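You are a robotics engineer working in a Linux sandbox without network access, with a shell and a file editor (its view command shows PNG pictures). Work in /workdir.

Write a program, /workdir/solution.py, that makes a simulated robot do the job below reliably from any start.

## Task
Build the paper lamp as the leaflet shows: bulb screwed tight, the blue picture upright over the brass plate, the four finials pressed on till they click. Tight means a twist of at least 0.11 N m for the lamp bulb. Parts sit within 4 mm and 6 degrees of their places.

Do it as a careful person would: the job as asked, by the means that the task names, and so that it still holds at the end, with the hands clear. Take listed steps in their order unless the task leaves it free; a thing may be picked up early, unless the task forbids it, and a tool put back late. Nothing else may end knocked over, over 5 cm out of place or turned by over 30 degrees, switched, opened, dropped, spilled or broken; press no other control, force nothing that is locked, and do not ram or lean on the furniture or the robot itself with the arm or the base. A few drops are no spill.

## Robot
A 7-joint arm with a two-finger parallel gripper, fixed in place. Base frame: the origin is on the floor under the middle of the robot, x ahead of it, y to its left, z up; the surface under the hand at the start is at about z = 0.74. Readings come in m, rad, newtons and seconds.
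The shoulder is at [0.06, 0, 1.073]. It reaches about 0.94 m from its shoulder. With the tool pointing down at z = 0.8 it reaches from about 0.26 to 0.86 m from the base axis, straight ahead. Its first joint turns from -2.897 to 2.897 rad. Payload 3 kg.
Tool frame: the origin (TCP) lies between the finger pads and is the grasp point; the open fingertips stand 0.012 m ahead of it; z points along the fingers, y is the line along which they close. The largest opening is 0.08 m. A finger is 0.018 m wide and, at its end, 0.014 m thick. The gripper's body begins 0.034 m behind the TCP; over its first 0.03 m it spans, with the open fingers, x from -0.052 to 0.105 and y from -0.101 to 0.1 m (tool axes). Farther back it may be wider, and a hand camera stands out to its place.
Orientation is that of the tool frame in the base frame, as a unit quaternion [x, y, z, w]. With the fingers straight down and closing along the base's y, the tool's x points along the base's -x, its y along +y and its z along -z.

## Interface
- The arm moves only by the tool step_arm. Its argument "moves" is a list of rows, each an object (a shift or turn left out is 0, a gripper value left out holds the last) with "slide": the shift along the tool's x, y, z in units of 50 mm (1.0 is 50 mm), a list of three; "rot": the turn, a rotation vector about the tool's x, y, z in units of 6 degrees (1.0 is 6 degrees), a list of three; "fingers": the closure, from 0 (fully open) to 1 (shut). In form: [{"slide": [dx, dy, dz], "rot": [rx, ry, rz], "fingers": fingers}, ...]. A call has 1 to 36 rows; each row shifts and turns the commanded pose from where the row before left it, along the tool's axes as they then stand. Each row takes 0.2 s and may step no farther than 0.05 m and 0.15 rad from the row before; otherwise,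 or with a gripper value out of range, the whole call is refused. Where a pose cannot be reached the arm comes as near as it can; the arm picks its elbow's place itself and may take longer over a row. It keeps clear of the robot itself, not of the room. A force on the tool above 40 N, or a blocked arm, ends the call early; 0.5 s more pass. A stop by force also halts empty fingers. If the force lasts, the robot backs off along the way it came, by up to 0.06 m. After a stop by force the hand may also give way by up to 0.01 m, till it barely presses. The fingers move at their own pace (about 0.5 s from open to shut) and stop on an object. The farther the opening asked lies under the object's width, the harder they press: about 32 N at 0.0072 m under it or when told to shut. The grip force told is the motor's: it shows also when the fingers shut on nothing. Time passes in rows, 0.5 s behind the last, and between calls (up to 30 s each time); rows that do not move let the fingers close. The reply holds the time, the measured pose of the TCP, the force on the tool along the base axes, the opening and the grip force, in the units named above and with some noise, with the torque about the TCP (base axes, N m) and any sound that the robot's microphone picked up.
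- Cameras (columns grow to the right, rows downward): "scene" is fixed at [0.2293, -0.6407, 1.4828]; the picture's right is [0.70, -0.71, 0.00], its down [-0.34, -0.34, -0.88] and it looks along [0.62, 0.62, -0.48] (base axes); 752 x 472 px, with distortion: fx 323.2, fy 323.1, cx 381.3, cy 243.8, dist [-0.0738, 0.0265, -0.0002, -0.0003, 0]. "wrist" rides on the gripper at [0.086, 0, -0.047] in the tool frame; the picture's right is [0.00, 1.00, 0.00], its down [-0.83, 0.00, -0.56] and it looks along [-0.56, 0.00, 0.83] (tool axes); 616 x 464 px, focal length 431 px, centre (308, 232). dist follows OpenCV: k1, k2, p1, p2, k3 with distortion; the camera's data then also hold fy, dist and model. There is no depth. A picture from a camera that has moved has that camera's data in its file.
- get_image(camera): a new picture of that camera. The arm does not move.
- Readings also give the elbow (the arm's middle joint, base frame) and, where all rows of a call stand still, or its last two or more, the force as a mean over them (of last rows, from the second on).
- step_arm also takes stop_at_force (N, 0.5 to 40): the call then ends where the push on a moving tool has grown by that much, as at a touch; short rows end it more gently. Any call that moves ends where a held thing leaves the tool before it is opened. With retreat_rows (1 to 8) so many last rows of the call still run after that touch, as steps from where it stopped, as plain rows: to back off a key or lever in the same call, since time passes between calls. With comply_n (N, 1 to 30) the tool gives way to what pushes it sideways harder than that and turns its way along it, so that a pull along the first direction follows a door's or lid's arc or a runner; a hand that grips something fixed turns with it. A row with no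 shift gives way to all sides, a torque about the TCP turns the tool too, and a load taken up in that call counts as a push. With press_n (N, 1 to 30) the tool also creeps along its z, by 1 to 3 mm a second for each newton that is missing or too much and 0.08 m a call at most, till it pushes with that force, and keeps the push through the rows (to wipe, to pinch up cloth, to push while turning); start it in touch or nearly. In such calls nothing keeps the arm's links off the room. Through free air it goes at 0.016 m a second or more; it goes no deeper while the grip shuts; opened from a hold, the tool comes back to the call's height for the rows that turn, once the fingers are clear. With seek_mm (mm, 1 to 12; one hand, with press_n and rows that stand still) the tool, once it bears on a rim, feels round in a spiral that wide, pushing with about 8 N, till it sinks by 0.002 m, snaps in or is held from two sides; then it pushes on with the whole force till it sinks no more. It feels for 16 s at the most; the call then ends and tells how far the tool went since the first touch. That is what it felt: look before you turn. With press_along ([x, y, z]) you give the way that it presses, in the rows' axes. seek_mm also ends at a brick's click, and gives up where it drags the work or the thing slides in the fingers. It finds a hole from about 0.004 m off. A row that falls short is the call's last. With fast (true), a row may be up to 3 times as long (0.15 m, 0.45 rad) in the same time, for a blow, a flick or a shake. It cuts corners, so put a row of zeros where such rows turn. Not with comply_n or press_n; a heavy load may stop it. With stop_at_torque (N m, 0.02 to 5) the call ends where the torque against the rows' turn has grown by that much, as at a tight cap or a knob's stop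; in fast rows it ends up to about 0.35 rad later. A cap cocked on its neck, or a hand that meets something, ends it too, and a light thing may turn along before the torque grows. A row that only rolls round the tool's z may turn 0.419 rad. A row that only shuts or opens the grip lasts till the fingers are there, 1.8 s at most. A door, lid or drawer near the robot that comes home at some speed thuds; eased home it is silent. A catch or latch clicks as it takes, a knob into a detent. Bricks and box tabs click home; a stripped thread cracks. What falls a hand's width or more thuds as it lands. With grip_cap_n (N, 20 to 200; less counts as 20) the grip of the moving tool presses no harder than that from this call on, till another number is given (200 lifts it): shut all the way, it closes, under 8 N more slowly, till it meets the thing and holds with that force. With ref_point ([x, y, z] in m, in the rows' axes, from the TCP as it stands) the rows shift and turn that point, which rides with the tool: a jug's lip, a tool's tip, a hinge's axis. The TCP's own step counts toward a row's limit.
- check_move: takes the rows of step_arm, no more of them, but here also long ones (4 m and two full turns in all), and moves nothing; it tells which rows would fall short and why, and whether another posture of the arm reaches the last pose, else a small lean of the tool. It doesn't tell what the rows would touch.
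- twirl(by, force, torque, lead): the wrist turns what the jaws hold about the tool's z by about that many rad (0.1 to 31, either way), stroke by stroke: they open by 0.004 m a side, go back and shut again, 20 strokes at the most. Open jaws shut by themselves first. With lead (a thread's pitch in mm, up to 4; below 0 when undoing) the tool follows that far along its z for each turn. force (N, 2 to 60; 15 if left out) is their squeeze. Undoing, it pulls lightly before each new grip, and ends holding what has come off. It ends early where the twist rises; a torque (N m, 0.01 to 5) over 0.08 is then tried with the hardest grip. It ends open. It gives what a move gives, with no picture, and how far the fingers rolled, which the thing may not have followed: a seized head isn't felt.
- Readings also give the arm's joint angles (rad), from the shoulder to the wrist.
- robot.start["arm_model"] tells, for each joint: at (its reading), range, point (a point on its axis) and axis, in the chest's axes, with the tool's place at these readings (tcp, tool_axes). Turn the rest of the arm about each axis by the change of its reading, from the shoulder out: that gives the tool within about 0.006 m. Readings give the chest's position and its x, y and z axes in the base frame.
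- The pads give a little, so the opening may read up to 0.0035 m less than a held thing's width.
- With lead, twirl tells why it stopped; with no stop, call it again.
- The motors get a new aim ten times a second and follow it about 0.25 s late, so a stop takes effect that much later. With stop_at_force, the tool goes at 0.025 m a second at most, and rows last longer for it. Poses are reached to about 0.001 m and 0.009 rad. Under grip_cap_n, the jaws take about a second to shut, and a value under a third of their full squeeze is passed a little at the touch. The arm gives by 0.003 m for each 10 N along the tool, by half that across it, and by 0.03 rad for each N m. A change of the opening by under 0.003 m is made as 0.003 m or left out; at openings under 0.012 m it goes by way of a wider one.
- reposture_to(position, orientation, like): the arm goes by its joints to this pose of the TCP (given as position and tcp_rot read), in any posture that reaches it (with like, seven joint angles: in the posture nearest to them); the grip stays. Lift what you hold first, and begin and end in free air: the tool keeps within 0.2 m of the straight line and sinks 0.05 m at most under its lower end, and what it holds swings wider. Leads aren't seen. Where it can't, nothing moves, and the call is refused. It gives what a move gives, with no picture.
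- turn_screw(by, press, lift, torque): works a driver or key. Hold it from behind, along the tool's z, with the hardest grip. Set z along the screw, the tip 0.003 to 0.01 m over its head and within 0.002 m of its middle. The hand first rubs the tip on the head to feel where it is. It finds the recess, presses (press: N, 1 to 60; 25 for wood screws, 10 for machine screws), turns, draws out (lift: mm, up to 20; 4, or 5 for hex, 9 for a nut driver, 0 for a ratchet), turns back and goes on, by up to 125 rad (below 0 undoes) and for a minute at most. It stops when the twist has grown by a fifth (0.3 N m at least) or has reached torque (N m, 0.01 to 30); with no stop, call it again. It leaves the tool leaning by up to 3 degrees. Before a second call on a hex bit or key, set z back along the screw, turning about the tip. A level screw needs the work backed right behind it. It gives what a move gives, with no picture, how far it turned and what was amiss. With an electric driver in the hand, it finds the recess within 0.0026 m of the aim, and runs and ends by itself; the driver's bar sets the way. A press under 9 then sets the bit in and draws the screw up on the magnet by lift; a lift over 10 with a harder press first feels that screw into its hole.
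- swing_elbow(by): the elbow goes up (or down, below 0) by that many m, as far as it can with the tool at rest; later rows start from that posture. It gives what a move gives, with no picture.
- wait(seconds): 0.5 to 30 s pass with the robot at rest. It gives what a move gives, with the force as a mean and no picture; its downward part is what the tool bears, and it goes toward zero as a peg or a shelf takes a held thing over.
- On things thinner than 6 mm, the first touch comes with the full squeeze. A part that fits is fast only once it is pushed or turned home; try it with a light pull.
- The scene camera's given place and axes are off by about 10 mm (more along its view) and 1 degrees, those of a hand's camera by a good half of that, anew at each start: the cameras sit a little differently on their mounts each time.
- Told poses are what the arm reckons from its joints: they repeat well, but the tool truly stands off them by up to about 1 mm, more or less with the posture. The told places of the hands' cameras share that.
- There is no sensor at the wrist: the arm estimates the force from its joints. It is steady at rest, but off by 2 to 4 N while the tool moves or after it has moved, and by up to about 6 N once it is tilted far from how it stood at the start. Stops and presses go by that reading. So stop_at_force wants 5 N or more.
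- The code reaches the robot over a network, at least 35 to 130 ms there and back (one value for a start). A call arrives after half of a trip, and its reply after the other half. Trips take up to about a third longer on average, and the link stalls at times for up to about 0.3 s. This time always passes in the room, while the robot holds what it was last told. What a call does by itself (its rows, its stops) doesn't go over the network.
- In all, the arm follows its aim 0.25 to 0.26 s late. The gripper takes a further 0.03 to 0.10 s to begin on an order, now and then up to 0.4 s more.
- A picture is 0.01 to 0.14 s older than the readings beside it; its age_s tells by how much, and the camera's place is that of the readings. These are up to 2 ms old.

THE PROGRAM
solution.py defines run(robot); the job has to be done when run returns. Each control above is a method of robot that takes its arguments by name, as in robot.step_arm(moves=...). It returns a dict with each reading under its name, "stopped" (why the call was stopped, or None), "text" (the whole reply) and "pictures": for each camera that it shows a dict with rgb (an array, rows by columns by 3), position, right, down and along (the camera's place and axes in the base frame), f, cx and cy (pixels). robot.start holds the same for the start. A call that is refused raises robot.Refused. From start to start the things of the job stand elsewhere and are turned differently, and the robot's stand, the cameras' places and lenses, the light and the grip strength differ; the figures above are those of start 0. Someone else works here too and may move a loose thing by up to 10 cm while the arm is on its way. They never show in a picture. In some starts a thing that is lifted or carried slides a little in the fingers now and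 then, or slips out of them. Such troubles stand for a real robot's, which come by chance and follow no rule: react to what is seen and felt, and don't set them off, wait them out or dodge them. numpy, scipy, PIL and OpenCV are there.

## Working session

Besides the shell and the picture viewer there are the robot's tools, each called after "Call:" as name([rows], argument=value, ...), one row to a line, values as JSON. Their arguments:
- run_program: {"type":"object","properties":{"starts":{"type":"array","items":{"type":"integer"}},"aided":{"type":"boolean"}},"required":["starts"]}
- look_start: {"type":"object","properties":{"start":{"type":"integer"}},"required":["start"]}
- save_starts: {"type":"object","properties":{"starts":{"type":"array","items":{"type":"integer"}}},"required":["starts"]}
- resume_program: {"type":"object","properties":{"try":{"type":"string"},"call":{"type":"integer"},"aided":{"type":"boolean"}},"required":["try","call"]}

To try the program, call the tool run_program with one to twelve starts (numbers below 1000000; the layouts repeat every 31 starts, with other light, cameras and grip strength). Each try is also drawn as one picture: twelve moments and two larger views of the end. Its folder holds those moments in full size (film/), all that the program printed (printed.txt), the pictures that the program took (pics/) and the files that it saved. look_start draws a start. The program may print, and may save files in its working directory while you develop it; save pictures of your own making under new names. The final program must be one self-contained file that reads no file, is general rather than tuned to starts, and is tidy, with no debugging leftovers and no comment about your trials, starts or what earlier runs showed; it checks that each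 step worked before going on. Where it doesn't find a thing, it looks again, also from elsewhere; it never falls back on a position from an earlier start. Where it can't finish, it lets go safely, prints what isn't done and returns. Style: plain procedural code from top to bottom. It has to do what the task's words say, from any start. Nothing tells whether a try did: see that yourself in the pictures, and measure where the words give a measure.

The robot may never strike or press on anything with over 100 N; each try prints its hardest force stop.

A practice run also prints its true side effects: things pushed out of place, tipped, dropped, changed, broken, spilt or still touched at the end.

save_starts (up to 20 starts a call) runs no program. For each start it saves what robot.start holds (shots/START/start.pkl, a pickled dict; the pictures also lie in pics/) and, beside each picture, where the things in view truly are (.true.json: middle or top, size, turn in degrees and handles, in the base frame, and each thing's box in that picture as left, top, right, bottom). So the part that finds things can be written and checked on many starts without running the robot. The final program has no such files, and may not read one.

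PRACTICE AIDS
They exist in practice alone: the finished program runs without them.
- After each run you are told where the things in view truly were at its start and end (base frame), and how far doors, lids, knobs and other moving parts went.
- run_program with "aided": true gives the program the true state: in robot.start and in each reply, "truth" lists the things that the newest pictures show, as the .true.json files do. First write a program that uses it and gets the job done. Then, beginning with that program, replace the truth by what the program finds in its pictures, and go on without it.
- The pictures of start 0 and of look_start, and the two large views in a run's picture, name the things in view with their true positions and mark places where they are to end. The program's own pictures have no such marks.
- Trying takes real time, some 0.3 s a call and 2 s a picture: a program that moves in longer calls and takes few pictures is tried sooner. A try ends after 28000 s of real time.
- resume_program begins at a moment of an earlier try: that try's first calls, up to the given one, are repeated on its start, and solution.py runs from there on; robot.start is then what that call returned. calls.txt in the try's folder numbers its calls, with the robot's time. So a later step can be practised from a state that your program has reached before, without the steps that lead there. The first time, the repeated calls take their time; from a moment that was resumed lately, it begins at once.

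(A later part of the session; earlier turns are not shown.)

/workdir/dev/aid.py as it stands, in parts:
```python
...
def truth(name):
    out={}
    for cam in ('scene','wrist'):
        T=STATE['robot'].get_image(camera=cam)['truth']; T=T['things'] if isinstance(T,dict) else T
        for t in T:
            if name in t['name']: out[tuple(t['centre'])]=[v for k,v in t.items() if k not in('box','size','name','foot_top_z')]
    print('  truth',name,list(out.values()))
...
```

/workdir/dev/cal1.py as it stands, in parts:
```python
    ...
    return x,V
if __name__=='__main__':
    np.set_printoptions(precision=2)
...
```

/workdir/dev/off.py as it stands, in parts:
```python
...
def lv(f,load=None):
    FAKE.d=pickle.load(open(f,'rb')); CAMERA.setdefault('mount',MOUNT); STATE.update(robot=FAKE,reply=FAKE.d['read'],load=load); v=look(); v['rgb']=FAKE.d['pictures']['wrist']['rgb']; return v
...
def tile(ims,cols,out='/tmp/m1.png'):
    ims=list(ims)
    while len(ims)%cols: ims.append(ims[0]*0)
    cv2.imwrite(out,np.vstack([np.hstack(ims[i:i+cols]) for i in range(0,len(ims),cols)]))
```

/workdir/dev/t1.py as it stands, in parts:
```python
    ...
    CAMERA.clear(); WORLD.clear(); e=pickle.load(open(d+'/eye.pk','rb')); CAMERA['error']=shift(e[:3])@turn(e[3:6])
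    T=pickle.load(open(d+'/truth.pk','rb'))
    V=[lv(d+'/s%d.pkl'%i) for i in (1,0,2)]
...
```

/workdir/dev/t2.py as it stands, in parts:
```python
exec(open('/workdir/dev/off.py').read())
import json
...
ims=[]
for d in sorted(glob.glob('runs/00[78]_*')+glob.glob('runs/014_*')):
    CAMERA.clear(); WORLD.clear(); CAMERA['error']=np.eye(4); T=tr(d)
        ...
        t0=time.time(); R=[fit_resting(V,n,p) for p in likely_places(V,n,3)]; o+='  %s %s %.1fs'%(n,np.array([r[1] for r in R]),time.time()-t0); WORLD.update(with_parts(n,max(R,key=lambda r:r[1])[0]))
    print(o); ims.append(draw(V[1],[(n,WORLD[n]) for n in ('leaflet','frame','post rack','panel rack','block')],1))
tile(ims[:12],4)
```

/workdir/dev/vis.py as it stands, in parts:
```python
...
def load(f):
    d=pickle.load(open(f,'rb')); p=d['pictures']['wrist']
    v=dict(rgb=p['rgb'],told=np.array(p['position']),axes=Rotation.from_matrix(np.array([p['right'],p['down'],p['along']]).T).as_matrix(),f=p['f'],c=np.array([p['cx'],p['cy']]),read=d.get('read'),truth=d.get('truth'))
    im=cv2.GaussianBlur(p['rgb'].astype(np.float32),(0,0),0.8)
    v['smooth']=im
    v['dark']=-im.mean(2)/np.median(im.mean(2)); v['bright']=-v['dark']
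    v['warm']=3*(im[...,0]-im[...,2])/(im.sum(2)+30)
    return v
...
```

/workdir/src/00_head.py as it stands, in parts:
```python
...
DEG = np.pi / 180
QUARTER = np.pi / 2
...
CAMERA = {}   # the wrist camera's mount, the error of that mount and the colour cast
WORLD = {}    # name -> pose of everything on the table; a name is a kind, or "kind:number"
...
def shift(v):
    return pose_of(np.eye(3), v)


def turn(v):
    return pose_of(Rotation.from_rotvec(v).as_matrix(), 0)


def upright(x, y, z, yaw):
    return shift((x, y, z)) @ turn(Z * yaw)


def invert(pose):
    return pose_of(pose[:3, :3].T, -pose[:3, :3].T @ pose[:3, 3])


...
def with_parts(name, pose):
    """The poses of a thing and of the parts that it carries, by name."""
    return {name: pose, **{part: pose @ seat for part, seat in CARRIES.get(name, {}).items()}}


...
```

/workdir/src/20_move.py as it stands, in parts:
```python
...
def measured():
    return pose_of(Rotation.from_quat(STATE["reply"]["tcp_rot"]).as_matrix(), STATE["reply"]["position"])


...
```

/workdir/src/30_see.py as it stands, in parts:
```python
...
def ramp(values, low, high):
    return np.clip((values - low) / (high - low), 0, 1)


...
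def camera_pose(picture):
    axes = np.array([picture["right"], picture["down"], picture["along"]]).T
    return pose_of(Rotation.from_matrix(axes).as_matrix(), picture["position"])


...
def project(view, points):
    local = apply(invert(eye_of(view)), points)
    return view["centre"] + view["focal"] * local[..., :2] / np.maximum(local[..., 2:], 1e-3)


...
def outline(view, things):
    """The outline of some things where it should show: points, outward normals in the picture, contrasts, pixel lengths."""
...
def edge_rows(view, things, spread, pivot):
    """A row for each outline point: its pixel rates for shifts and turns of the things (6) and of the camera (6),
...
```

Call:
run_program(starts=[125,127,130,133,136,139,143,146,149,152], aided=true)

```text
start 125: the program ran to its end; ended at 69 s after 48 calls; force stops 0; side effects: none; picture: runs/015_start125/film.png
truly, at the start (base frame, m): paper lamp base middle [0.729, -0.036, 0.767], turned -73.0 degrees; lamp post middle [0.8, 0.415, 0.847], turned 0.0 degrees; lamp post middle [0.8, 0.365, 0.847], turned -90.0 degrees; lamp post middle [0.8, 0.315, 0.847], turned 90.0 degrees; lamp post middle [0.8, 0.265, 0.847], turned 180.0 degrees; white lattice panel middle [0.813, -0.22, 0.825], turned -90.0 degrees; white lattice panel middle [0.763, -0.22, 0.825], turned -90.0 degrees; white lattice panel middle [0.717, -0.22, 0.825], turned -90.0 degrees; blue picture panel middle [0.663, -0.22, 0.825], turned -90.0 degrees; lamp top frame middle [0.678, 0.466, 0.769], turned -74.0 degrees; lamp bulb middle [0.574, 0.203, 0.755], turned 163.0 degrees; brass finial middle [0.717, 0.186, 0.749], turned -13.0 degrees; brass finial middle [0.586, 0.278, 0.749], turned 26.0 degrees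; brass finial middle [0.558, 0.01, 0.749], turned -64.0 degrees; brass finial middle [0.619, 0.115, 0.749], turned 31.0 degrees
truly, at the end (base frame, m): paper lamp base middle [0.729, -0.036, 0.767], turned -73.0 degrees; lamp post middle [0.8, 0.415, 0.847], turned 0.0 degrees; lamp post middle [0.8, 0.365, 0.847], turned -90.0 degrees; lamp post middle [0.8, 0.315, 0.847], turned 90.0 degrees; lamp post middle [0.8, 0.265, 0.847], turned 180.0 degrees; white lattice panel middle [0.813, -0.22, 0.825], turned -90.0 degrees; white lattice panel middle [0.763, -0.22, 0.825], turned -90.0 degrees; white lattice panel middle [0.717, -0.22, 0.825], turned -90.0 degrees; blue picture panel middle [0.663, -0.22, 0.825], turned -90.0 degrees; lamp top frame middle [0.678, 0.466, 0.769], turned -74.0 degrees; lamp bulb middle [0.574, 0.203, 0.755], turned 163.0 degrees; brass finial middle [0.717, 0.186, 0.749], turned -13.0 degrees; brass finial middle [0.586, 0.278, 0.749], turned 26.0 degrees; brass finial middle [0.558, 0.01, 0.749], turned -64.0 degrees; brass finial middle [0.619, 0.115, 0.749], turned 31.0 degrees; paper lamp leaflet middle [0.994, -0.013, 0.873], turned -94.0 degrees
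6
11111
11110.0 69.3

start 127: the program ran to its end; ended at 70 s after 48 calls; force stops 0; side effects: none; picture: runs/015_start127/film.png
truly, at the start (base frame, m): paper lamp base middle [0.77, 0.043, 0.767], turned -98.0 degrees; lamp post middle [0.75, 0.515, 0.847], turned 0.0 degrees; lamp post middle [0.75, 0.465, 0.847], turned -90.0 degrees; lamp post middle [0.75, 0.415, 0.847], turned 90.0 degrees; lamp post middle [0.75, 0.365, 0.847], turned 180.0 degrees; white lattice panel middle [0.763, -0.12, 0.825], turned -90.0 degrees; white lattice panel middle [0.713, -0.12, 0.825], turned -90.0 degrees; white lattice panel middle [0.667, -0.12, 0.825], turned -90.0 degrees; blue picture panel middle [0.613, -0.12, 0.825], turned -90.0 degrees; lamp top frame middle [0.607, 0.472, 0.769], turned 61.0 degrees; lamp bulb middle [0.546, 0.084, 0.755], turned 146.0 degrees; brass finial middle [0.764, 0.18, 0.749], turned -160.0 degrees; brass finial middle [0.727, 0.244, 0.749], turned -5.0 degrees; brass finial middle [0.496, -0.064, 0.749], turned 4.0 degrees; brass finial middle [0.467, -0.125, 0.749], turned 86.0 degrees
truly, at the end (base frame, m): paper lamp base middle [0.77, 0.043, 0.767], turned -98.0 degrees; lamp post middle [0.75, 0.515, 0.847], turned 0.0 degrees; lamp post middle [0.75, 0.465, 0.847], turned -90.0 degrees; lamp post middle [0.75, 0.415, 0.847], turned 90.0 degrees; lamp post middle [0.75, 0.365, 0.847], turned 180.0 degrees; white lattice panel middle [0.763, -0.12, 0.825], turned -90.0 degrees; white lattice panel middle [0.713, -0.12, 0.825], turned -90.0 degrees; white lattice panel middle [0.667, -0.12, 0.825], turned -90.0 degrees; blue picture panel middle [0.613, -0.12, 0.825], turned -90.0 degrees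; lamp top frame middle [0.607, 0.472, 0.769], turned 61.0 degrees; lamp bulb middle [0.546, 0.084, 0.755], turned 146.0 degrees; brass finial middle [0.764, 0.18, 0.749], turned -160.0 degrees; brass finial middle [0.727, 0.244, 0.749], turned -5.0 degrees; brass finial middle [0.496, -0.064, 0.749], turned 4.0 degrees; brass finial middle [0.467, -0.125, 0.749], turned 86.0 degrees
6
11111
11110.0 69.7

start 130: the program ran to its end; ended at 74 s after 48 calls; force stops 0; side effects: none; picture: runs/015_start130/film.png
truly, at the start (base frame, m): paper lamp base middle [0.723, -0.031, 0.767], turned -81.0 degrees; lamp post middle [0.75, 0.415, 0.847], turned 0.0 degrees; lamp post middle [0.75, 0.365, 0.847], turned -90.0 degrees; lamp post middle [0.75, 0.315, 0.847], turned 90.0 degrees; lamp post middle [0.75, 0.265, 0.847], turned 180.0 degrees; white lattice panel middle [0.763, -0.22, 0.825], turned -90.0 degrees; white lattice panel middle [0.713, -0.22, 0.825], turned -90.0 degrees; white lattice panel middle [0.667, -0.22, 0.825], turned -90.0 degrees; blue picture panel middle [0.613, -0.22, 0.825], turned -90.0 degrees; lamp top frame middle [0.612, 0.47, 0.769], turned -6.0 degrees; lamp bulb middle [0.704, -0.316, 0.755], turned -178.0 degrees; brass finial middle [0.764, 0.108, 0.749], turned -118.0 degrees; brass finial middle [0.605, 0.176, 0.749], turned -173.0 degrees; brass finial middle [0.664, 0.173, 0.749], turned -127.0 degrees; brass finial middle [0.56, 0.352, 0.749], turned -78.0 degrees
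truly, at the end (base frame, m): paper lamp base middle [0.723, -0.031, 0.767], turned -81.0 degrees; lamp post middle [0.75, 0.415, 0.847], turned 0.0 degrees; lamp post middle [0.75, 0.365, 0.847], turned -90.0 degrees; lamp post middle [0.75, 0.315, 0.847], turned 90.0 degrees; lamp post middle [0.75, 0.265, 0.847], turned 180.0 degrees; white lattice panel middle [0.763, -0.22, 0.825], turned -90.0 degrees; white lattice panel middle [0.713, -0.22, 0.825], turned -90.0 degrees; white lattice panel middle [0.667, -0.22, 0.825], turned -90.0 degrees; blue picture panel middle [0.613, -0.22, 0.825], turned -90.0 degrees; lamp top frame middle [0.612, 0.47, 0.769], turned -6.0 degrees; lamp bulb middle [0.704, -0.316, 0.755], turned -178.0 degrees; brass finial middle [0.764, 0.108, 0.749], turned -118.0 degrees; brass finial middle [0.605, 0.176, 0.749], turned -173.0 degrees; brass finial middle [0.664, 0.173, 0.749], turned -127.0 degrees; brass finial middle [0.56, 0.352, 0.749], turned -78.0 degrees; paper lamp leaflet middle [0.981, 0.03, 0.873], turned -92.0 degrees
6
11111
11110.0 74.2

start 133: the program ran to its end; ended at 73 s after 48 calls; force stops 0; side effects: none; picture: runs/015_start133/film.png
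truly, at the start (base frame, m): paper lamp base middle [0.65, 0.125, 0.767], turned 96.0 degrees; lamp post middle [0.75, 0.415, 0.847], turned 0.0 degrees; lamp post middle [0.75, 0.365, 0.847], turned -90.0 degrees; lamp post middle [0.75, 0.315, 0.847], turned 90.0 degrees; lamp post middle [0.75, 0.265, 0.847], turned 180.0 degrees; white lattice panel middle [0.763, -0.22, 0.825], turned -90.0 degrees; white lattice panel middle [0.713, -0.22, 0.825], turned -90.0 degrees; white lattice panel middle [0.667, -0.22, 0.825], turned -90.0 degrees; blue picture panel middle [0.613, -0.22, 0.825], turned -90.0 degrees; lamp top frame middle [0.576, 0.449, 0.769], turned -129.0 degrees; lamp bulb middle [0.532, -0.207, 0.755], turned 83.0 degrees; brass finial middle [0.663, 0.281, 0.749], turned 40.0 degrees; brass finial middle [0.775, 0.07, 0.749], turned 142.0 degrees; brass finial middle [0.499, 0.149, 0.749], turned -110.0 degrees; brass finial middle [0.54, 0.261, 0.749], turned -58.0 degrees
truly, at the end (base frame, m): paper lamp base middle [0.65, 0.125, 0.767], turned 96.0 degrees; lamp post middle [0.75, 0.415, 0.847], turned 0.0 degrees; lamp post middle [0.75, 0.365, 0.847], turned -90.0 degrees; lamp post middle [0.75, 0.315, 0.847], turned 90.0 degrees; lamp post middle [0.75, 0.265, 0.847], turned 180.0 degrees; white lattice panel middle [0.763, -0.22, 0.825], turned -90.0 degrees; white lattice panel middle [0.713, -0.22, 0.825], turned -90.0 degrees; white lattice panel middle [0.667, -0.22, 0.825], turned -90.0 degrees; blue picture panel middle [0.613, -0.22, 0.825], turned -90.0 degrees; lamp top frame middle [0.576, 0.449, 0.769], turned -129.0 degrees; lamp bulb middle [0.532, -0.207, 0.755], turned 83.0 degrees; brass finial middle [0.663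, 0.281, 0.749], turned 40.0 degrees; brass finial middle [0.775, 0.07, 0.749], turned 142.0 degrees; brass finial middle [0.499, 0.149, 0.749], turned -110.0 degrees; brass finial middle [0.54, 0.261, 0.749], turned -58.0 degrees
6
11111
11110.0 73.2

start 136: the program ran to its end; ended at 73 s after 48 calls; force stops 0; side effects: none; picture: runs/015_start136/film.png
truly, at the start (base frame, m): paper lamp base middle [0.568, 0.064, 0.767], turned 24.0 degrees; lamp post middle [0.65, 0.415, 0.847], turned 0.0 degrees; lamp post middle [0.65, 0.365, 0.847], turned -90.0 degrees; lamp post middle [0.65, 0.315, 0.847], turned 90.0 degrees; lamp post middle [0.65, 0.265, 0.847], turned 180.0 degrees; white lattice panel middle [0.663, -0.22, 0.825], turned -90.0 degrees; white lattice panel middle [0.613, -0.22, 0.825], turned -90.0 degrees; white lattice panel middle [0.567, -0.22, 0.825], turned -90.0 degrees; blue picture panel middle [0.513, -0.22, 0.825], turned -90.0 degrees; lamp top frame middle [0.538, 0.384, 0.769], turned -94.0 degrees; lamp bulb middle [0.672, -0.079, 0.755], turned 121.0 degrees; brass finial middle [0.427, 0.102, 0.749], turned 68.0 degrees; brass finial middle [0.608, -0.089, 0.749], turned -10.0 degrees; brass finial middle [0.423, 0.039, 0.749], turned -122.0 degrees; brass finial middle [0.418, -0.222, 0.749], turned -130.0 degrees; paper lamp leaflet middle [0.855, 0.088, 0.873], turned -96.0 degrees
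truly, at the end (base frame, m): paper lamp base middle [0.568, 0.064, 0.767], turned 24.0 degrees; lamp post middle [0.65, 0.415, 0.847], turned 0.0 degrees; lamp post middle [0.65, 0.365, 0.847], turned -90.0 degrees; lamp post middle [0.65, 0.315, 0.847], turned 90.0 degrees; lamp post middle [0.65, 0.265, 0.847], turned 180.0 degrees; white lattice panel middle [0.663, -0.22, 0.825], turned -90.0 degrees; white lattice panel middle [0.613, -0.22, 0.825], turned -90.0 degrees; white lattice panel middle [0.567, -0.22, 0.825], turned -90.0 degrees; blue picture panel middle [0.513, -0.22, 0.825], turned -90.0 degrees; lamp top frame middle [0.538, 0.384, 0.769], turned -94.0 degrees; lamp bulb middle [0.672, -0.079, 0.755], turned 121.0 degrees; brass finial middle [0.427, 0.102, 0.749], turned 68.0 degrees; brass finial middle [0.608, -0.089, 0.749], turned -10.0 degrees; brass finial middle [0.423, 0.039, 0.749], turned -122.0 degrees; brass finial middle [0.418, -0.222, 0.749], turned -130.0 degrees
6
11111
11110.0 73.0

start 139: the program ran to its end; ended at 70 s after 48 calls; force stops 0; side effects: none; picture: runs/015_start139/film.png
truly, at the start (base frame, m): paper lamp base middle [0.65, 0.153, 0.767], turned 4.0 degrees; lamp post middle [0.7, 0.515, 0.847], turned 0.0 degrees; lamp post middle [0.7, 0.465, 0.847], turned -90.0 degrees; lamp post middle [0.7, 0.415, 0.847], turned 90.0 degrees; lamp post middle [0.7, 0.365, 0.847], turned 180.0 degrees; white lattice panel middle [0.713, -0.12, 0.825], turned -90.0 degrees; white lattice panel middle [0.663, -0.12, 0.825], turned -90.0 degrees; white lattice panel middle [0.617, -0.12, 0.825], turned -90.0 degrees; blue picture panel middle [0.563, -0.12, 0.825], turned -90.0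 degrees; lamp top frame middle [0.565, 0.459, 0.769], turned -77.0 degrees; lamp bulb middle [0.777, -0.027, 0.755], turned -107.0 degrees; brass finial middle [0.576, -0.029, 0.749], turned -157.0 degrees; brass finial middle [0.774, 0.333, 0.749], turned 172.0 degrees; brass finial middle [0.505, 0.163, 0.749], turned -30.0 degrees; brass finial middle [0.498, 0.095, 0.749], turned -119.0 degrees
truly, at the end (base frame, m): paper lamp base middle [0.65, 0.153, 0.767], turned 4.0 degrees; lamp post middle [0.7, 0.515, 0.847], turned 0.0 degrees; lamp post middle [0.7, 0.465, 0.847], turned -90.0 degrees; lamp post middle [0.7, 0.415, 0.847], turned 90.0 degrees; lamp post middle [0.7, 0.365, 0.847], turned 180.0 degrees; white lattice panel middle [0.713, -0.12, 0.825], turned -90.0 degrees; white lattice panel middle [0.663, -0.12, 0.825], turned -90.0 degrees; white lattice panel middle [0.617, -0.12, 0.825], turned -90.0 degrees; blue picture panel middle [0.563, -0.12, 0.825], turned -90.0 degrees; lamp top frame middle [0.565, 0.459, 0.769], turned -77.0 degrees; lamp bulb middle [0.777, -0.027, 0.755], turned -107.0 degrees; brass finial middle [0.576, -0.029, 0.749], turned -157.0 degrees; brass finial middle [0.774, 0.333, 0.749], turned 172.0 degrees; brass finial middle [0.505, 0.163, 0.749], turned -30.0 degrees; brass finial middle [0.498, 0.095, 0.749], turned -119.0 degrees; paper lamp leaflet middle [0.933, 0.07, 0.873], turned -92.0 degrees
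6
11111
11110.0 70.1

start 143: the program ran to its end; ended at 72 s after 48 calls; force stops 0; side effects: none; picture: runs/015_start143/film.png
truly, at the start (base frame, m): paper lamp base middle [0.755, 0.107, 0.767], turned -90.0 degrees; lamp post middle [0.7, 0.465, 0.847], turned 0.0 degrees; lamp post middle [0.7, 0.415, 0.847], turned -90.0 degrees; lamp post middle [0.7, 0.365, 0.847], turned 90.0 degrees; lamp post middle [0.7, 0.315, 0.847], turned 180.0 degrees; white lattice panel middle [0.713, -0.17, 0.825], turned -90.0 degrees; white lattice panel middle [0.663, -0.17, 0.825], turned -90.0 degrees; white lattice panel middle [0.617, -0.17, 0.825], turned -90.0 degrees; blue picture panel middle [0.563, -0.17, 0.825], turned -90.0 degrees; lamp top frame middle [0.539, 0.514, 0.769], turned 95.0 degrees; lamp bulb middle [0.584, 0.05, 0.755], turned -103.0 degrees; brass finial middle [0.549, 0.273, 0.749], turned 122.0 degrees; brass finial middle [0.564, -0.037, 0.749], turned 166.0 degrees; brass finial middle [0.432, 0.166, 0.749], turned 144.0 degrees; brass finial middle [0.604, 0.142, 0.749], turned -140.0 degrees
truly, at the end (base frame, m): paper lamp base middle [0.755, 0.107, 0.767], turned -90.0 degrees; lamp post middle [0.7, 0.465, 0.847], turned 0.0 degrees; lamp post middle [0.7, 0.415, 0.847], turned -90.0 degrees; lamp post middle [0.7, 0.365, 0.847], turned 90.0 degrees; lamp post middle [0.7, 0.315, 0.847], turned 180.0 degrees; white lattice panel middle [0.713, -0.17, 0.825], turned -90.0 degrees; white lattice panel middle [0.663, -0.17, 0.825], turned -90.0 degrees; white lattice panel middle [0.617, -0.17, 0.825], turned -90.0 degrees; blue picture panel middle [0.563, -0.17, 0.825], turned -90.0 degrees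; lamp top frame middle [0.539, 0.514, 0.769], turned 95.0 degrees; lamp bulb middle [0.584, 0.05, 0.755], turned -103.0 degrees; brass finial middle [0.549, 0.273, 0.749], turned 122.0 degrees; brass finial middle [0.564, -0.037, 0.749], turned 166.0 degrees; brass finial middle [0.432, 0.166, 0.749], turned 144.0 degrees; brass finial middle [0.604, 0.142, 0.749], turned -140.0 degrees
6
11111
11110.0 72.3

start 146: the program ran to its end; ended at 70 s after 48 calls; force stops 0; side effects: none; picture: runs/015_start146/film.png
truly, at the start (base frame, m): paper lamp base middle [0.763, 0.05, 0.767], turned -153.0 degrees; lamp post middle [0.8, 0.415, 0.847], turned 0.0 degrees; lamp post middle [0.8, 0.365, 0.847], turned -90.0 degrees; lamp post middle [0.8, 0.315, 0.847], turned 90.0 degrees; lamp post middle [0.8, 0.265, 0.847], turned 180.0 degrees; white lattice panel middle [0.813, -0.22, 0.825], turned -90.0 degrees; white lattice panel middle [0.763, -0.22, 0.825], turned -90.0 degrees; white lattice panel middle [0.717, -0.22, 0.825], turned -90.0 degrees; blue picture panel middle [0.663, -0.22, 0.825], turned -90.0 degrees; lamp top frame middle [0.661, 0.422, 0.769], turned 1.0 degrees; lamp bulb middle [0.608, -0.009, 0.755], turned -37.0 degrees; brass finial middle [0.623, 0.133, 0.749], turned -89.0 degrees; brass finial middle [0.639, 0.307, 0.749], turned 74.0 degrees; brass finial middle [0.585, 0.183, 0.749], turned 59.0 degrees; brass finial middle [0.715, 0.243, 0.749], turned -132.0 degrees
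truly, at the end (base frame, m): paper lamp base middle [0.763, 0.05, 0.767], turned -153.0 degrees; lamp post middle [0.8, 0.415, 0.847], turned 0.0 degrees; lamp post middle [0.8, 0.365, 0.847], turned -90.0 degrees; lamp post middle [0.8, 0.315, 0.847], turned 90.0 degrees; lamp post middle [0.8, 0.265, 0.847], turned 180.0 degrees; white lattice panel middle [0.813, -0.22, 0.825], turned -90.0 degrees; white lattice panel middle [0.763, -0.22, 0.825], turned -90.0 degrees; white lattice panel middle [0.717, -0.22, 0.825], turned -90.0 degrees; blue picture panel middle [0.663, -0.22, 0.825], turned -90.0 degrees; lamp top frame middle [0.661, 0.422, 0.769], turned 1.0 degrees; lamp bulb middle [0.608, -0.009, 0.755], turned -37.0 degrees; brass finial middle [0.623, 0.133, 0.749], turned -89.0 degrees; brass finial middle [0.639, 0.307, 0.749], turned 74.0 degrees; brass finial middle [0.585, 0.183, 0.749], turned 59.0 degrees; brass finial middle [0.715, 0.243, 0.749], turned -132.0 degrees
6
11111
11110.0 69.8

start 149: the program ran to its end; ended at 78 s after 48 calls; force stops 0; side effects: none; picture: runs/015_start149/film.png
truly, at the start (base frame, m): paper lamp base middle [0.566, 0.188, 0.767], turned 25.0 degrees; lamp post middle [0.7, 0.465, 0.847], turned 0.0 degrees; lamp post middle [0.7, 0.415, 0.847], turned -90.0 degrees; lamp post middle [0.7, 0.365, 0.847], turned 90.0 degrees; lamp post middle [0.7, 0.315, 0.847], turned 180.0 degrees; white lattice panel middle [0.713, -0.17, 0.825], turned -90.0 degrees; white lattice panel middle [0.663, -0.17, 0.825], turned -90.0 degrees; white lattice panel middle [0.617, -0.17, 0.825], turned -90.0 degrees; blue picture panel middle [0.563, -0.17, 0.825], turned -90.0 degrees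; lamp top frame middle [0.541, 0.504, 0.769], turned -153.0 degrees; lamp bulb middle [0.468, 0.006, 0.755], turned 173.0 degrees; brass finial middle [0.528, -0.064, 0.749], turned 161.0 degrees; brass finial middle [0.775, -0.083, 0.749], turned 56.0 degrees; brass finial middle [0.625, 0.01, 0.749], turned -125.0 degrees; brass finial middle [0.777, 0.087, 0.749], turned 159.0 degrees
truly, at the end (base frame, m): paper lamp base middle [0.566, 0.188, 0.767], turned 25.0 degrees; lamp post middle [0.7, 0.465, 0.847], turned 0.0 degrees; lamp post middle [0.7, 0.415, 0.847], turned -90.0 degrees; lamp post middle [0.7, 0.365, 0.847], turned 90.0 degrees; lamp post middle [0.7, 0.315, 0.847], turned 180.0 degrees; white lattice panel middle [0.713, -0.17, 0.825], turned -90.0 degrees; white lattice panel middle [0.663, -0.17, 0.825], turned -90.0 degrees; white lattice panel middle [0.617, -0.17, 0.825], turned -90.0 degrees; blue picture panel middle [0.563, -0.17, 0.825], turned -90.0 degrees; lamp top frame middle [0.541, 0.504, 0.769], turned -153.0 degrees; lamp bulb middle [0.468, 0.006, 0.755], turned 173.0 degrees; brass finial middle [0.528, -0.064, 0.749], turned 161.0 degrees; brass finial middle [0.775, -0.083, 0.749], turned 56.0 degrees; brass finial middle [0.625, 0.01, 0.749], turned -125.0 degrees; brass finial middle [0.777, 0.087, 0.749], turned 159.0 degrees; paper lamp leaflet middle [0.948, 0.039, 0.873], turned -97.0 degrees
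6
11111
11110.0 77.9

start 152: the program ran to its end; ended at 74 s after 48 calls; force stops 0; side effects: none; picture: runs/015_start152/film.png
truly, at the start (base frame, m): paper lamp base middle [0.545, 0.078, 0.767], turned 64.0 degrees; lamp post middle [0.7, 0.465, 0.847], turned 0.0 degrees; lamp post middle [0.7, 0.415, 0.847], turned -90.0 degrees; lamp post middle [0.7, 0.365, 0.847], turned 90.0 degrees; lamp post middle [0.7, 0.315, 0.847], turned 180.0 degrees; white lattice panel middle [0.713, -0.17, 0.825], turned -90.0 degrees; white lattice panel middle [0.663, -0.17, 0.825], turned -90.0 degrees; white lattice panel middle [0.617, -0.17, 0.825], turned -90.0 degrees; blue picture panel middle [0.563, -0.17, 0.825], turned -90.0 degrees; lamp top frame middle [0.532, 0.469, 0.769], turned -180.0 degrees; lamp bulb middle [0.809, 0.046, 0.755], turned 4.0 degrees; brass finial middle [0.604, 0.26, 0.749], turned -18.0 degrees; brass finial middle [0.689, 0.213, 0.749], turned -110.0 degrees; brass finial middle [0.485, 0.281, 0.749], turned 1.0 degrees; brass finial middle [0.73, 0.264, 0.749], turned 142.0 degrees
truly, at the end (base frame, m): paper lamp base middle [0.545, 0.078, 0.767], turned 64.0 degrees; lamp post middle [0.7, 0.465, 0.847], turned 0.0 degrees; lamp post middle [0.7, 0.415, 0.847], turned -90.0 degrees; lamp post middle [0.7, 0.365, 0.847], turned 90.0 degrees; lamp post middle [0.7, 0.315, 0.847], turned 180.0 degrees; white lattice panel middle [0.713, -0.17, 0.825], turned -90.0 degrees; white lattice panel middle [0.663, -0.17, 0.825], turned -90.0 degrees; white lattice panel middle [0.617, -0.17, 0.825], turned -90.0 degrees; blue picture panel middle [0.563, -0.17, 0.825], turned -90.0 degrees; lamp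 top frame middle [0.532, 0.469, 0.769], turned -180.0 degrees; lamp bulb middle [0.809, 0.046, 0.755], turned 4.0 degrees; brass finial middle [0.604, 0.26, 0.749], turned -18.0 degrees; brass finial middle [0.689, 0.213, 0.749], turned -110.0 degrees; brass finial middle [0.485, 0.281, 0.749], turned 1.0 degrees; brass finial middle [0.73, 0.264, 0.749], turned 142.0 degrees
6
11111
11110.0 73.5
```

```bash
cd /workdir && sed -i "s#sorted(glob.glob('runs/00\[78\]_\*')+glob.glob('runs/014_\*'))#sorted(glob.glob('runs/015_*'))#; s#tile(ims\[:12\],4)#tile(ims[:9],3)#; s#draw(V\[1\],#draw(V[3],#" dev/t2.py && time python3 dev/t2.py
```

```text
runs/015_start125 mount spread mm [0. 0. 0.]
  base err [1.47 1.26] eye [-1.45  1.42  0.96] [-0.52 -0.46  0.54] [0.8  0.95 0.98 0.8  1.  ] [0.29 0.37 0.18 0.35 0.28]
  leaflet [0.32 0.31 0.14] 1.6s  frame [0.55 0.36 0.21] 0.9s  post rack [0.57 0.19 0.11] 1.1s  panel rack [0.6] 0.7s  block [0.44 0.08 0.07] 0.9s
runs/015_start127 mount spread mm [0. 0. 0.]
  base err [-0.77 -0.38] eye [ 2.97 -0.08 -5.53] [-0.03 -0.53  0.04] [0.76 0.96 0.79 0.8  0.85] [0.33 0.2  0.33 0.37 0.33]
  leaflet [0.41 0.34 0.43] 1.6s  frame [0.92 0.31 0.38] 0.7s  post rack [0.93 0.24 0.33] 1.3s  panel rack [0.68] 0.8s  block [0.91 0.09 0.08] 0.9s
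runs/015_start130 mount spread mm [0. 0. 0.]
  base err [ 0.09 -0.47] eye [ 3.2  -2.99  1.  ] [ 0.77 -0.3   0.27] [0.82 0.95 0.99 0.96 0.98] [0.59 0.18 0.61 0.34 0.33]
  leaflet [0.3  0.42 0.49] 1.6s  frame [0.55 0.21 0.14] 0.7s  post rack [0.54 0.2  0.12] 1.2s  panel rack [0.58] 0.7s  block [0.72 0.03 0.06] 0.8s
runs/015_start133 mount spread mm [0. 0. 0.]
  base err [-1.05 -0.06] eye [ 1.   -3.16  0.21] [-0.   -0.54  0.6 ] [0.79 0.91 0.98 0.99 0.95] [0.5  0.11 0.76 0.29 0.45]
  leaflet [0.34 0.46 0.42] 1.5s  frame [0.74 0.22 0.22] 0.7s  post rack [0.72 0.21 0.13] 1.3s  panel rack [0.66] 0.7s  block [0.57 0.13 0.17] 0.8s
runs/015_start136 mount spread mm [0. 0. 0.]
  base err [-0.48 -0.61] eye [-5.54  2.91  0.19] [ 0.11  0.16 -0.23] [0.85 1.   1.   0.82 1.  ] [0.7  0.5  0.76 0.24 0.2 ]
  leaflet [0.43 0.27 0.44] 1.4s  frame [0.79] 0.5s  post rack [0.85 0.21 0.17] 1.2s  panel rack [0.41] 0.7s  block [0.77 0.22 0.3 ] 0.8s
runs/015_start139 mount spread mm [0. 0. 0.]
  base err [-0.22  0.14] eye [ 4.59 -5.21  4.11] [-0.66 -0.31  0.07] [0.8  0.88 0.99 0.98 0.99] [0.45 0.63 0.53 0.4  0.53]
  leaflet [0.32 0.27 0.25] 1.5s  frame [0.69 0.23 0.23] 0.8s  post rack [0.77 0.21 0.22] 1.3s  panel rack [0.61] 0.8s  block [0.6  0.06 0.04] 0.9s
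runs/015_start143 mount spread mm [0. 0. 0.]
  base err [ 0.7  -0.26] eye [-5.52 -0.67  1.33] [ 0.32 -0.03  0.17] [0.91 0.99 0.88 0.81 0.87] [1.02 0.17 0.2  0.24 0.47]
  leaflet [0.32 0.05 0.36] 1.5s  frame [0.84 0.5  0.25] 0.7s  post rack [0.83 0.24 0.24] 1.2s  panel rack [0.71] 0.8s  block [0.89 0.02 0.02] 0.9s
runs/015_start146 mount spread mm [0. 0. 0.]
  base err [-0.88  0.05] eye [-2.36 -4.07 -9.09] [-0.14  0.68 -0.09] [0.95 1.   1.   0.82 1.  ] [0.34 0.14 0.55 0.17 0.29]
  leaflet [0.43 0.44 0.43] 1.6s  frame [0.9  0.27 0.19] 1.0s  post rack [0.93 0.25 0.16] 1.3s  panel rack [0.75] 0.7s  block [0.8  0.09 0.07] 0.8s
runs/015_start149 mount spread mm [0. 0. 0.]
  base err [-0.42  0.11] eye [0.24 0.73 2.95] [-0.18 -0.14  0.72] [0.84 1.   1.   0.83 1.  ] [0.4  0.24 0.16 0.03 0.21]
  leaflet [0.26 0.05 0.25] 1.5s  frame [0.88 0.15 0.21] 0.7s  post rack [0.71 0.28 0.31] 1.2s  panel rack [0.69] 0.7s  block [0.85 0.06 0.03] 0.8s
runs/015_start152 mount spread mm [0. 0. 0.]
  base err [ 1.07 -0.41] eye [ 2.04  1.92 -7.67] [-0.07  0.9   0.14] [0.84 1.   0.96 0.75 0.87] [0.49 0.43 0.32 0.49 0.53]
  leaflet [0.34 0.32 0.36] 1.4s  frame [0.86 0.29 0.27] 0.8s  post rack [0.92 0.2  0.28] 1.2s  panel rack [0.71] 0.7s  block [0.98 0.05 0.06] 0.8s
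real	1m1.844s
user	1m1.121s
sys	0m0.717s
```

```bash
cd /workdir && cat > dev/t4.py <<'E'
exec(open('/workdir/dev/off.py').read())
import json
np.set_printoptions(precision=2)
def truthposes(d):
    T=pickle.load(open(d+'/truth.pk','rb')); W={}
    for t in T:
        c=t['centre']
        if t['name']=='paper lamp base': W['base']=upright(c[0],c[1],0.773,t['yaw']*DEG)
        if t['name']=='lamp top frame': W['frame']=upright(c[0],c[1],0.74,t['yaw']*DEG)
        if t['name']=='lamp post' and abs(t['yaw'])<1: x,y=c[0],c[1]-0.365
    W['post rack']=upright(x,y+0.29,0.764,0); W['panel rack']=upright(x-0.06,y-0.27,0.768,QUARTER); W['block']=upright(x-0.22,y-0.15,0.764,0)
    return W,T
if __name__=='__main__':
  for d in sorted(glob.glob('runs/015_*')):
    CAMERA.clear(); WORLD.clear(); CAMERA['error']=pickle.load(open(d+'/err.pk','rb')); W,T=truthposes(d)
    lv(d+'/s0.pkl'); V=[];M=[]
    for f in sorted(glob.glob(d+'/[sbp]?.pkl')): V.append(lv(f)); M.append(invert(measured())@V[-1]['told'])
    print(d,'mount ptp',np.ptp([m[:3,3] for m in M],axis=0)*1000,np.ptp([Rotation.from_matrix(m[:3,:3]).as_rotvec()/DEG for m in M],axis=0), 'mean',np.mean([m[:3,3] for m in M],0)*1000)
    for n,p in W.items(): WORLD.update(with_parts(n,p))
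    names=['base','frame','post rack','block']
    # bundle adjust
    for mode in (0,1):
      E=CAMERA['error'].copy(); P={n:WORLD[n].copy() for n in names}; f=0
      for sp in (0.006,0.004,0.002,0.001,0.001,0.001):
        A=[];b=[];w=[]
        for i,n in enumerate(names):
            for v in V:
                R=edge_rows(v,with_parts(n,P[n]),sp,shift(P[n][:3,3]))
                if not len(R): continue
                pts,nor,_,_=outline(v,with_parts(n,P[n])); px=project(v,pts)-v['centre']
                a=np.zeros((len(R),12+6+4)); a[:,3*i:3*i+3]=R[:,[0,1,5]]; a[:,12:18]=R[:,6:12]
                if mode: a[:,18]=(px*nor).sum(1)/431; a[:,19]=(px*nor).sum(1)*(px**2).sum(1)/431**2; a[:,20]=1
                A.append(a); b.append(R[:,12]); w.append(R[:,13]*np.minimum(R[:,14],6)/6)
        A=np.vstack(A);b=np.hstack(b);w=np.hstack(w); x=np.zeros(22)
        for k in range(5):
            ww=w/(1+((b-A@x)/1.0)**2)**2; x=np.linalg.solve(A.T@(A*ww[:,None])+1e-6*np.eye(22),A.T@(ww*b))
        for i,n in enumerate(names): P[n]=shift((x[3*i],x[3*i+1],0))@P[n]@turn(Z*x[3*i+2])
        CAMERA['error']=CAMERA['error']@shift(x[12:15])@turn(x[15:18])
      r=b-A@x
      D=invert(E)@CAMERA['error']
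      print('  mode',mode,'med res',np.median(np.abs(r[w>0.3])).round(2),'dE',D[:3,3]*1000,Rotation.from_matrix(D[:3,:3]).as_rotvec()/DEG,'df,k1,bias',x[18:21]*(1,100,1),[(P[n]-W[n])[:2,3]*1000 for n in names])
      CAMERA['error']=E
E
python3 dev/t4.py
```

```text
runs/015_start125 mount ptp [1.66 2.17 0.89] [0.24 0.11 0.14] mean [ 85.9   -0.13 -46.79]
  mode 0 med res 0.5 dE [-1.43  2.12  0.95] [ 0.28  0.24 -0.67] df,k1,bias [0. 0. 0.] [array([1.35, 1.21]), array([0.95, 1.66]), array([1.11, 1.17]), array([0.93, 0.4 ])]
  mode 1 med res 0.35 dE [-1.59  2.04  0.37] [ 0.28  0.26 -0.62] df,k1,bias [ 2.01 -0.36 -0.55] [array([1.43, 1.19]), array([1.01, 1.06]), array([0.71, 0.98]), array([1.31, 0.86])]
runs/015_start127 mount ptp [1.5  1.5  0.88] [0.22 0.25 0.13] mean [ 85.62  -0.13 -47.4 ]
  mode 0 med res 0.34 dE [-0.74  0.65  0.51] [ 0.07  0.1  -0.09] df,k1,bias [0. 0. 0.] [array([-0.74, -0.45]), array([-0.69, -0.24]), array([-0.49, -0.17]), array([-1.64,  0.26])]
  mode 1 med res 0.25 dE [-0.69  0.49 -0.18] [ 0.05  0.09 -0.09] df,k1,bias [ 1.18 -0.11 -0.28] [array([-0.74, -0.39]), array([-0.74, -0.25]), array([-0.65, -0.2 ]), array([-1.37,  0.45])]
runs/015_start130 mount ptp [1.64 1.8  0.65] [0.23 0.22 0.17] mean [ 85.74  -0.26 -47.29]
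  mode 0 med res 0.47 dE [-1.98  1.29  0.36] [ 0.18  0.29 -0.7 ] df,k1,bias [0. 0. 0.] [array([ 0.13, -0.42]), array([1.25, 0.52]), array([0.93, 0.82]), array([-0.07, -0.18])]
  mode 1 med res 0.38 dE [-2.31  1.18 -1.5 ] [ 0.17  0.33 -0.69] df,k1,bias [ 2.95 -0.55 -0.44] [array([ 0.08, -0.44]), array([1.23, 0.13]), array([0.56, 0.62]), array([0.37, 0.05])]
runs/015_start133 mount ptp [1.51 1.51 0.76] [0.33 0.27 0.2 ] mean [ 85.56  -0.25 -47.36]
  mode 0 med res 0.53 dE [-1.31  2.65  1.02] [ 0.37  0.2  -0.41] df,k1,bias [0. 0. 0.] [array([-1.04, -0.06]), array([-1.56,  0.18]), array([-1.33,  0.12]), array([-1.67, -0.24])]
  mode 1 med res 0.35 dE [-1.71  2.72  1.19] [ 0.39  0.26 -0.41] df,k1,bias [ 0.62 -0.02 -0.49] [array([-1.08, -0.09]), array([-1.37, -0.35]), array([-1.43, -0.  ]), array([-1.54,  0.42])]
runs/015_start136 mount ptp [1.42 1.23 0.95] [0.23 0.2  0.18] mean [ 85.63   0.25 -47.35]
  mode 0 med res 0.41 dE [0.66 1.27 0.69] [ 0.17 -0.11  0.1 ] df,k1,bias [0. 0. 0.] [array([-0.52, -0.59]), array([-0.64, -0.64]), array([-0.78, -0.77]), array([-1.19, -1.04])]
  mode 1 med res 0.32 dE [0.34 1.14 0.24] [ 0.15 -0.07  0.11] df,k1,bias [ 0.99  0.09 -0.38] [array([-0.52, -0.66]), array([-0.72, -1.04]), array([-0.81, -0.98]), array([-1.15, -0.82])]
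runs/015_start139 mount ptp [1.59 1.4  0.86] [0.23 0.19 0.15] mean [ 85.59  -0.21 -47.38]
  mode 0 med res 0.43 dE [-1.3   0.92  1.18] [ 0.14  0.21 -0.37] df,k1,bias [0. 0. 0.] [array([-0.14,  0.08]), array([-0.29,  0.11]), array([-0.  ,  0.09]), array([-0.46,  0.04])]
  mode 1 med res 0.34 dE [-1.59  0.97  0.3 ] [ 0.14  0.24 -0.36] df,k1,bias [ 1.26  0.13 -0.45] [array([-0.19,  0.06]), array([-0.32, -0.66]), array([-0.33, -0.17]), array([-0.26,  0.25])]
runs/015_start143 mount ptp [1.5  1.42 0.72] [0.16 0.17 0.19] mean [ 85.83   0.23 -46.94]
  mode 0 med res 0.4 dE [ 0.43 -0.09  1.29] [-0.03 -0.05  0.21] df,k1,bias [0. 0. 0.] [array([ 0.73, -0.26]), array([ 0.89, -0.09]), array([0.4 , 0.35]), array([ 0.51, -0.15])]
  mode 1 med res 0.3 dE [0.34 0.04 0.2 ] [-0.02 -0.03  0.22] df,k1,bias [ 1.59 -0.08 -0.37] [array([ 0.66, -0.22]), array([ 0.79, -0.51]), array([0.32, 0.13]), array([ 0.9 , -0.06])]
runs/015_start146 mount ptp [1.92 1.65 1.05] [0.17 0.13 0.14] mean [ 85.39  -0.04 -47.5 ]
  mode 0 med res 0.39 dE [0.19 1.69 0.77] [ 0.22 -0.03 -0.  ] df,k1,bias [0. 0. 0.] [array([-0.93,  0.12]), array([-0.89,  0.55]), array([-0.8 ,  0.04]), array([-1.32, -0.28])]
  mode 1 med res 0.3 dE [-0.01  1.53  0.93] [ 0.2  -0.    0.01] df,k1,bias [ 0.45 -0.02 -0.4 ] [array([-0.89,  0.1 ]), array([-0.96,  0.13]), array([-1.04, -0.2 ]), array([-1.09,  0.04])]
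runs/015_start149 mount ptp [1.92 1.72 0.78] [0.25 0.22 0.1 ] mean [ 85.55   0.12 -47.4 ]
  mode 0 med res 0.31 dE [-0.27  0.32  0.32] [ 0.03  0.04 -0.41] df,k1,bias [0. 0. 0.] [array([-0.41,  0.01]), array([-0.04, -0.39]), array([-0.02, -0.25]), array([ 0.03, -0.48])]
  mode 1 med res 0.24 dE [-0.53  0.44  0.24] [ 0.04  0.08 -0.4 ] df,k1,bias [ 0.55 -0.15 -0.27] [array([-0.38, -0.  ]), array([ 0.03, -0.67]), array([-0.14, -0.37]), array([ 0.25, -0.28])]
runs/015_start152 mount ptp [1.26 1.56 1.06] [0.25 0.33 0.18] mean [ 85.76  -0.2  -47.19]
  mode 0 med res 0.33 dE [0.76 0.02 0.43] [-0.01 -0.12  0.05] df,k1,bias [0. 0. 0.] [array([ 1.01, -0.41]), array([1.68, 0.11]), array([1.38, 0.77]), array([ 1.17, -0.08])]
  mode 1 med res 0.27 dE [ 0.59 -0.07 -0.7 ] [-0.03 -0.09  0.05] df,k1,bias [ 1.86 -0.4  -0.24] [array([ 1.02, -0.43]), array([ 1.61, -0.31]), array([1.25, 0.69]), array([1.23, 0.  ])]
```

```bash
cd /workdir && cat > dev/t5.py <<'E'
__name__='x'
exec(open('/workdir/dev/t4.py').read())
d0=pickle.load(open('runs/015_start125/s0.pkl','rb')); print(list(d0.keys())); print(d0.get('position'),d0['read']['position'],d0.get('tcp_rot'),d0['read']['tcp_rot'])
for d in sorted(glob.glob('runs/015_*')):
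  for mode in 'ab':
    CAMERA.clear(); WORLD.clear(); CAMERA['error']=pickle.load(open(d+'/err.pk','rb')); W,T=truthposes(d)
    lv(d+'/s0.pkl'); V=[];M=[]
    for f in sorted(glob.glob(d+'/[sbp]?.pkl')):
        V.append(lv(f)); M.append(measured())
    mm=np.mean([invert(m)@v['told'] for m,v in zip(M,V)],0); mm[:3,:3]=Rotation.from_matrix(mm[:3,:3]).as_matrix()
    if mode=='b':
        for m,v in zip(M,V): v['told']=m@mm
    elif d.endswith('125'):
        for m,v in zip(M,V): print('   world diff',(v['told']-m@mm)[:3,3]*1000,Rotation.from_matrix(v['told'][:3,:3]@(m@mm)[:3,:3].T).as_rotvec()/DEG)
    for n,p in W.items(): WORLD.update(with_parts(n,p))
    names=['base','frame','post rack','block']
    P={n:WORLD[n].copy() for n in names}
    for sp in (0.006,0.004,0.002,0.001,0.001,0.001):
        A=[];b=[];w=[]
        for i,n in enumerate(names):
            for v in V:
                R=edge_rows(v,with_parts(n,P[n]),sp,shift(P[n][:3,3]))
                if not len(R): continue
                a=np.zeros((len(R),19)); a[:,3*i:3*i+3]=R[:,[0,1,5]]; a[:,12:18]=R[:,6:12]; a[:,18]=1
                A.append(a); b.append(R[:,12]); w.append(R[:,13]*np.minimum(R[:,14],6)/6)
        A=np.vstack(A);b=np.hstack(b);w=np.hstack(w); x=np.zeros(19)
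        for k in range(5):
            ww=w/(1+((b-A@x)/1.0)**2)**2; x=np.linalg.solve(A.T@(A*ww[:,None])+1e-6*np.eye(19),A.T@(ww*b))
        for i,n in enumerate(names): P[n]=shift((x[3*i],x[3*i+1],0))@P[n]@turn(Z*x[3*i+2])
        CAMERA['error']=CAMERA['error']@shift(x[12:15])@turn(x[15:18])
    r=b-A@x; print(d,mode,np.median(np.abs(r[w>0.3])).round(3))
    if mode=='a': pickle.dump(CAMERA['error'],open(d+'/errb.pk','wb'))
E
python3 dev/t5.py
```

```text
['stopped', 'text', 'taken', 'truth', 'pictures', 'read']
None [0.53, 0.1134, 1.2106] None [0.94, 0.099, 0.324, -0.033]
   world diff [0.65 0.57 0.23] [ 0.02  0.   -0.02]
   world diff [1.21 0.09 0.31] [ 0.05 -0.01 -0.01]
   world diff [0.93 0.56 0.48] [ 0.05 -0.05  0.03]
   world diff [ 0.91  0.43 -0.01] [-0.07 -0.03  0.07]
   world diff [0.57 0.06 0.25] [-0.02  0.02  0.05]
   world diff [0.87 0.39 0.1 ] [ 0.02 -0.08  0.04]
   world diff [0.6  0.58 0.21] [ 0.05 -0.03  0.02]
   world diff [ 0.27  0.12 -0.07] [ 0.02  0.03 -0.02]
   world diff [ 0.54  0.36 -0.23] [ 0.   -0.04 -0.06]
   world diff [0.34 0.48 0.22] [ 0.07 -0.09  0.06]
   world diff [ 0.2  -0.04  0.18] [ 0.06 -0.03 -0.06]
   world diff [0.28 0.18 0.08] [0.02 0.   0.07]
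   world diff [ 0.79 -0.04 -0.03] [-0.03  0.03 -0.04]
runs/015_start125 a 0.345
runs/015_start125 b 0.407
runs/015_start127 a 0.248
runs/015_start127 b 0.283
runs/015_start130 a 0.38
runs/015_start130 b 0.412
runs/015_start133 a 0.352
runs/015_start133 b 0.378
runs/015_start136 a 0.333
runs/015_start136 b 0.353
runs/015_start139 a 0.349
runs/015_start139 b 0.395
runs/015_start143 a 0.298
runs/015_start143 b 0.335
runs/015_start146 a 0.304
runs/015_start146 b 0.359
runs/015_start149 a 0.239
runs/015_start149 b 0.319
runs/015_start152 a 0.273
runs/015_start152 b 0.311
```

```bash
cd /workdir && cat > dev/t6.py <<'E'
exec(open('/workdir/dev/off.py').read())
ims=[]
for d in sorted(glob.glob('runs/015_*'))+['runs/008_start39','runs/008_start38']:
    CAMERA.clear(); CAMERA['error']=np.eye(4)
    lv(d+'/s0.pkl'); v=lv(d+('/s3.pkl' if '015' in d else '/s1.pkl'))
    rgb=cv2.GaussianBlur(v['rgb'].astype(np.float32),(0,0),0.8)/CAMERA['cast']
    red, green, blue = (rgb / np.percentile(rgb.mean(2), 65)).transpose(2, 0, 1); total=red+green+blue+0.15
    a=ramp((blue-red)/total,-0.02,0.05)
    g=lambda x:np.dstack([x*255]*3).astype(np.uint8)
    ims.append(cv2.resize(np.hstack([v['rgb'][:,:,::-1],g(a),g(v['white'])]),None,fx=0.45,fy=0.45,interpolation=cv2.INTER_AREA))
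tile(ims,2)
E
python3 dev/t6.py
```

```text
(no output)
```

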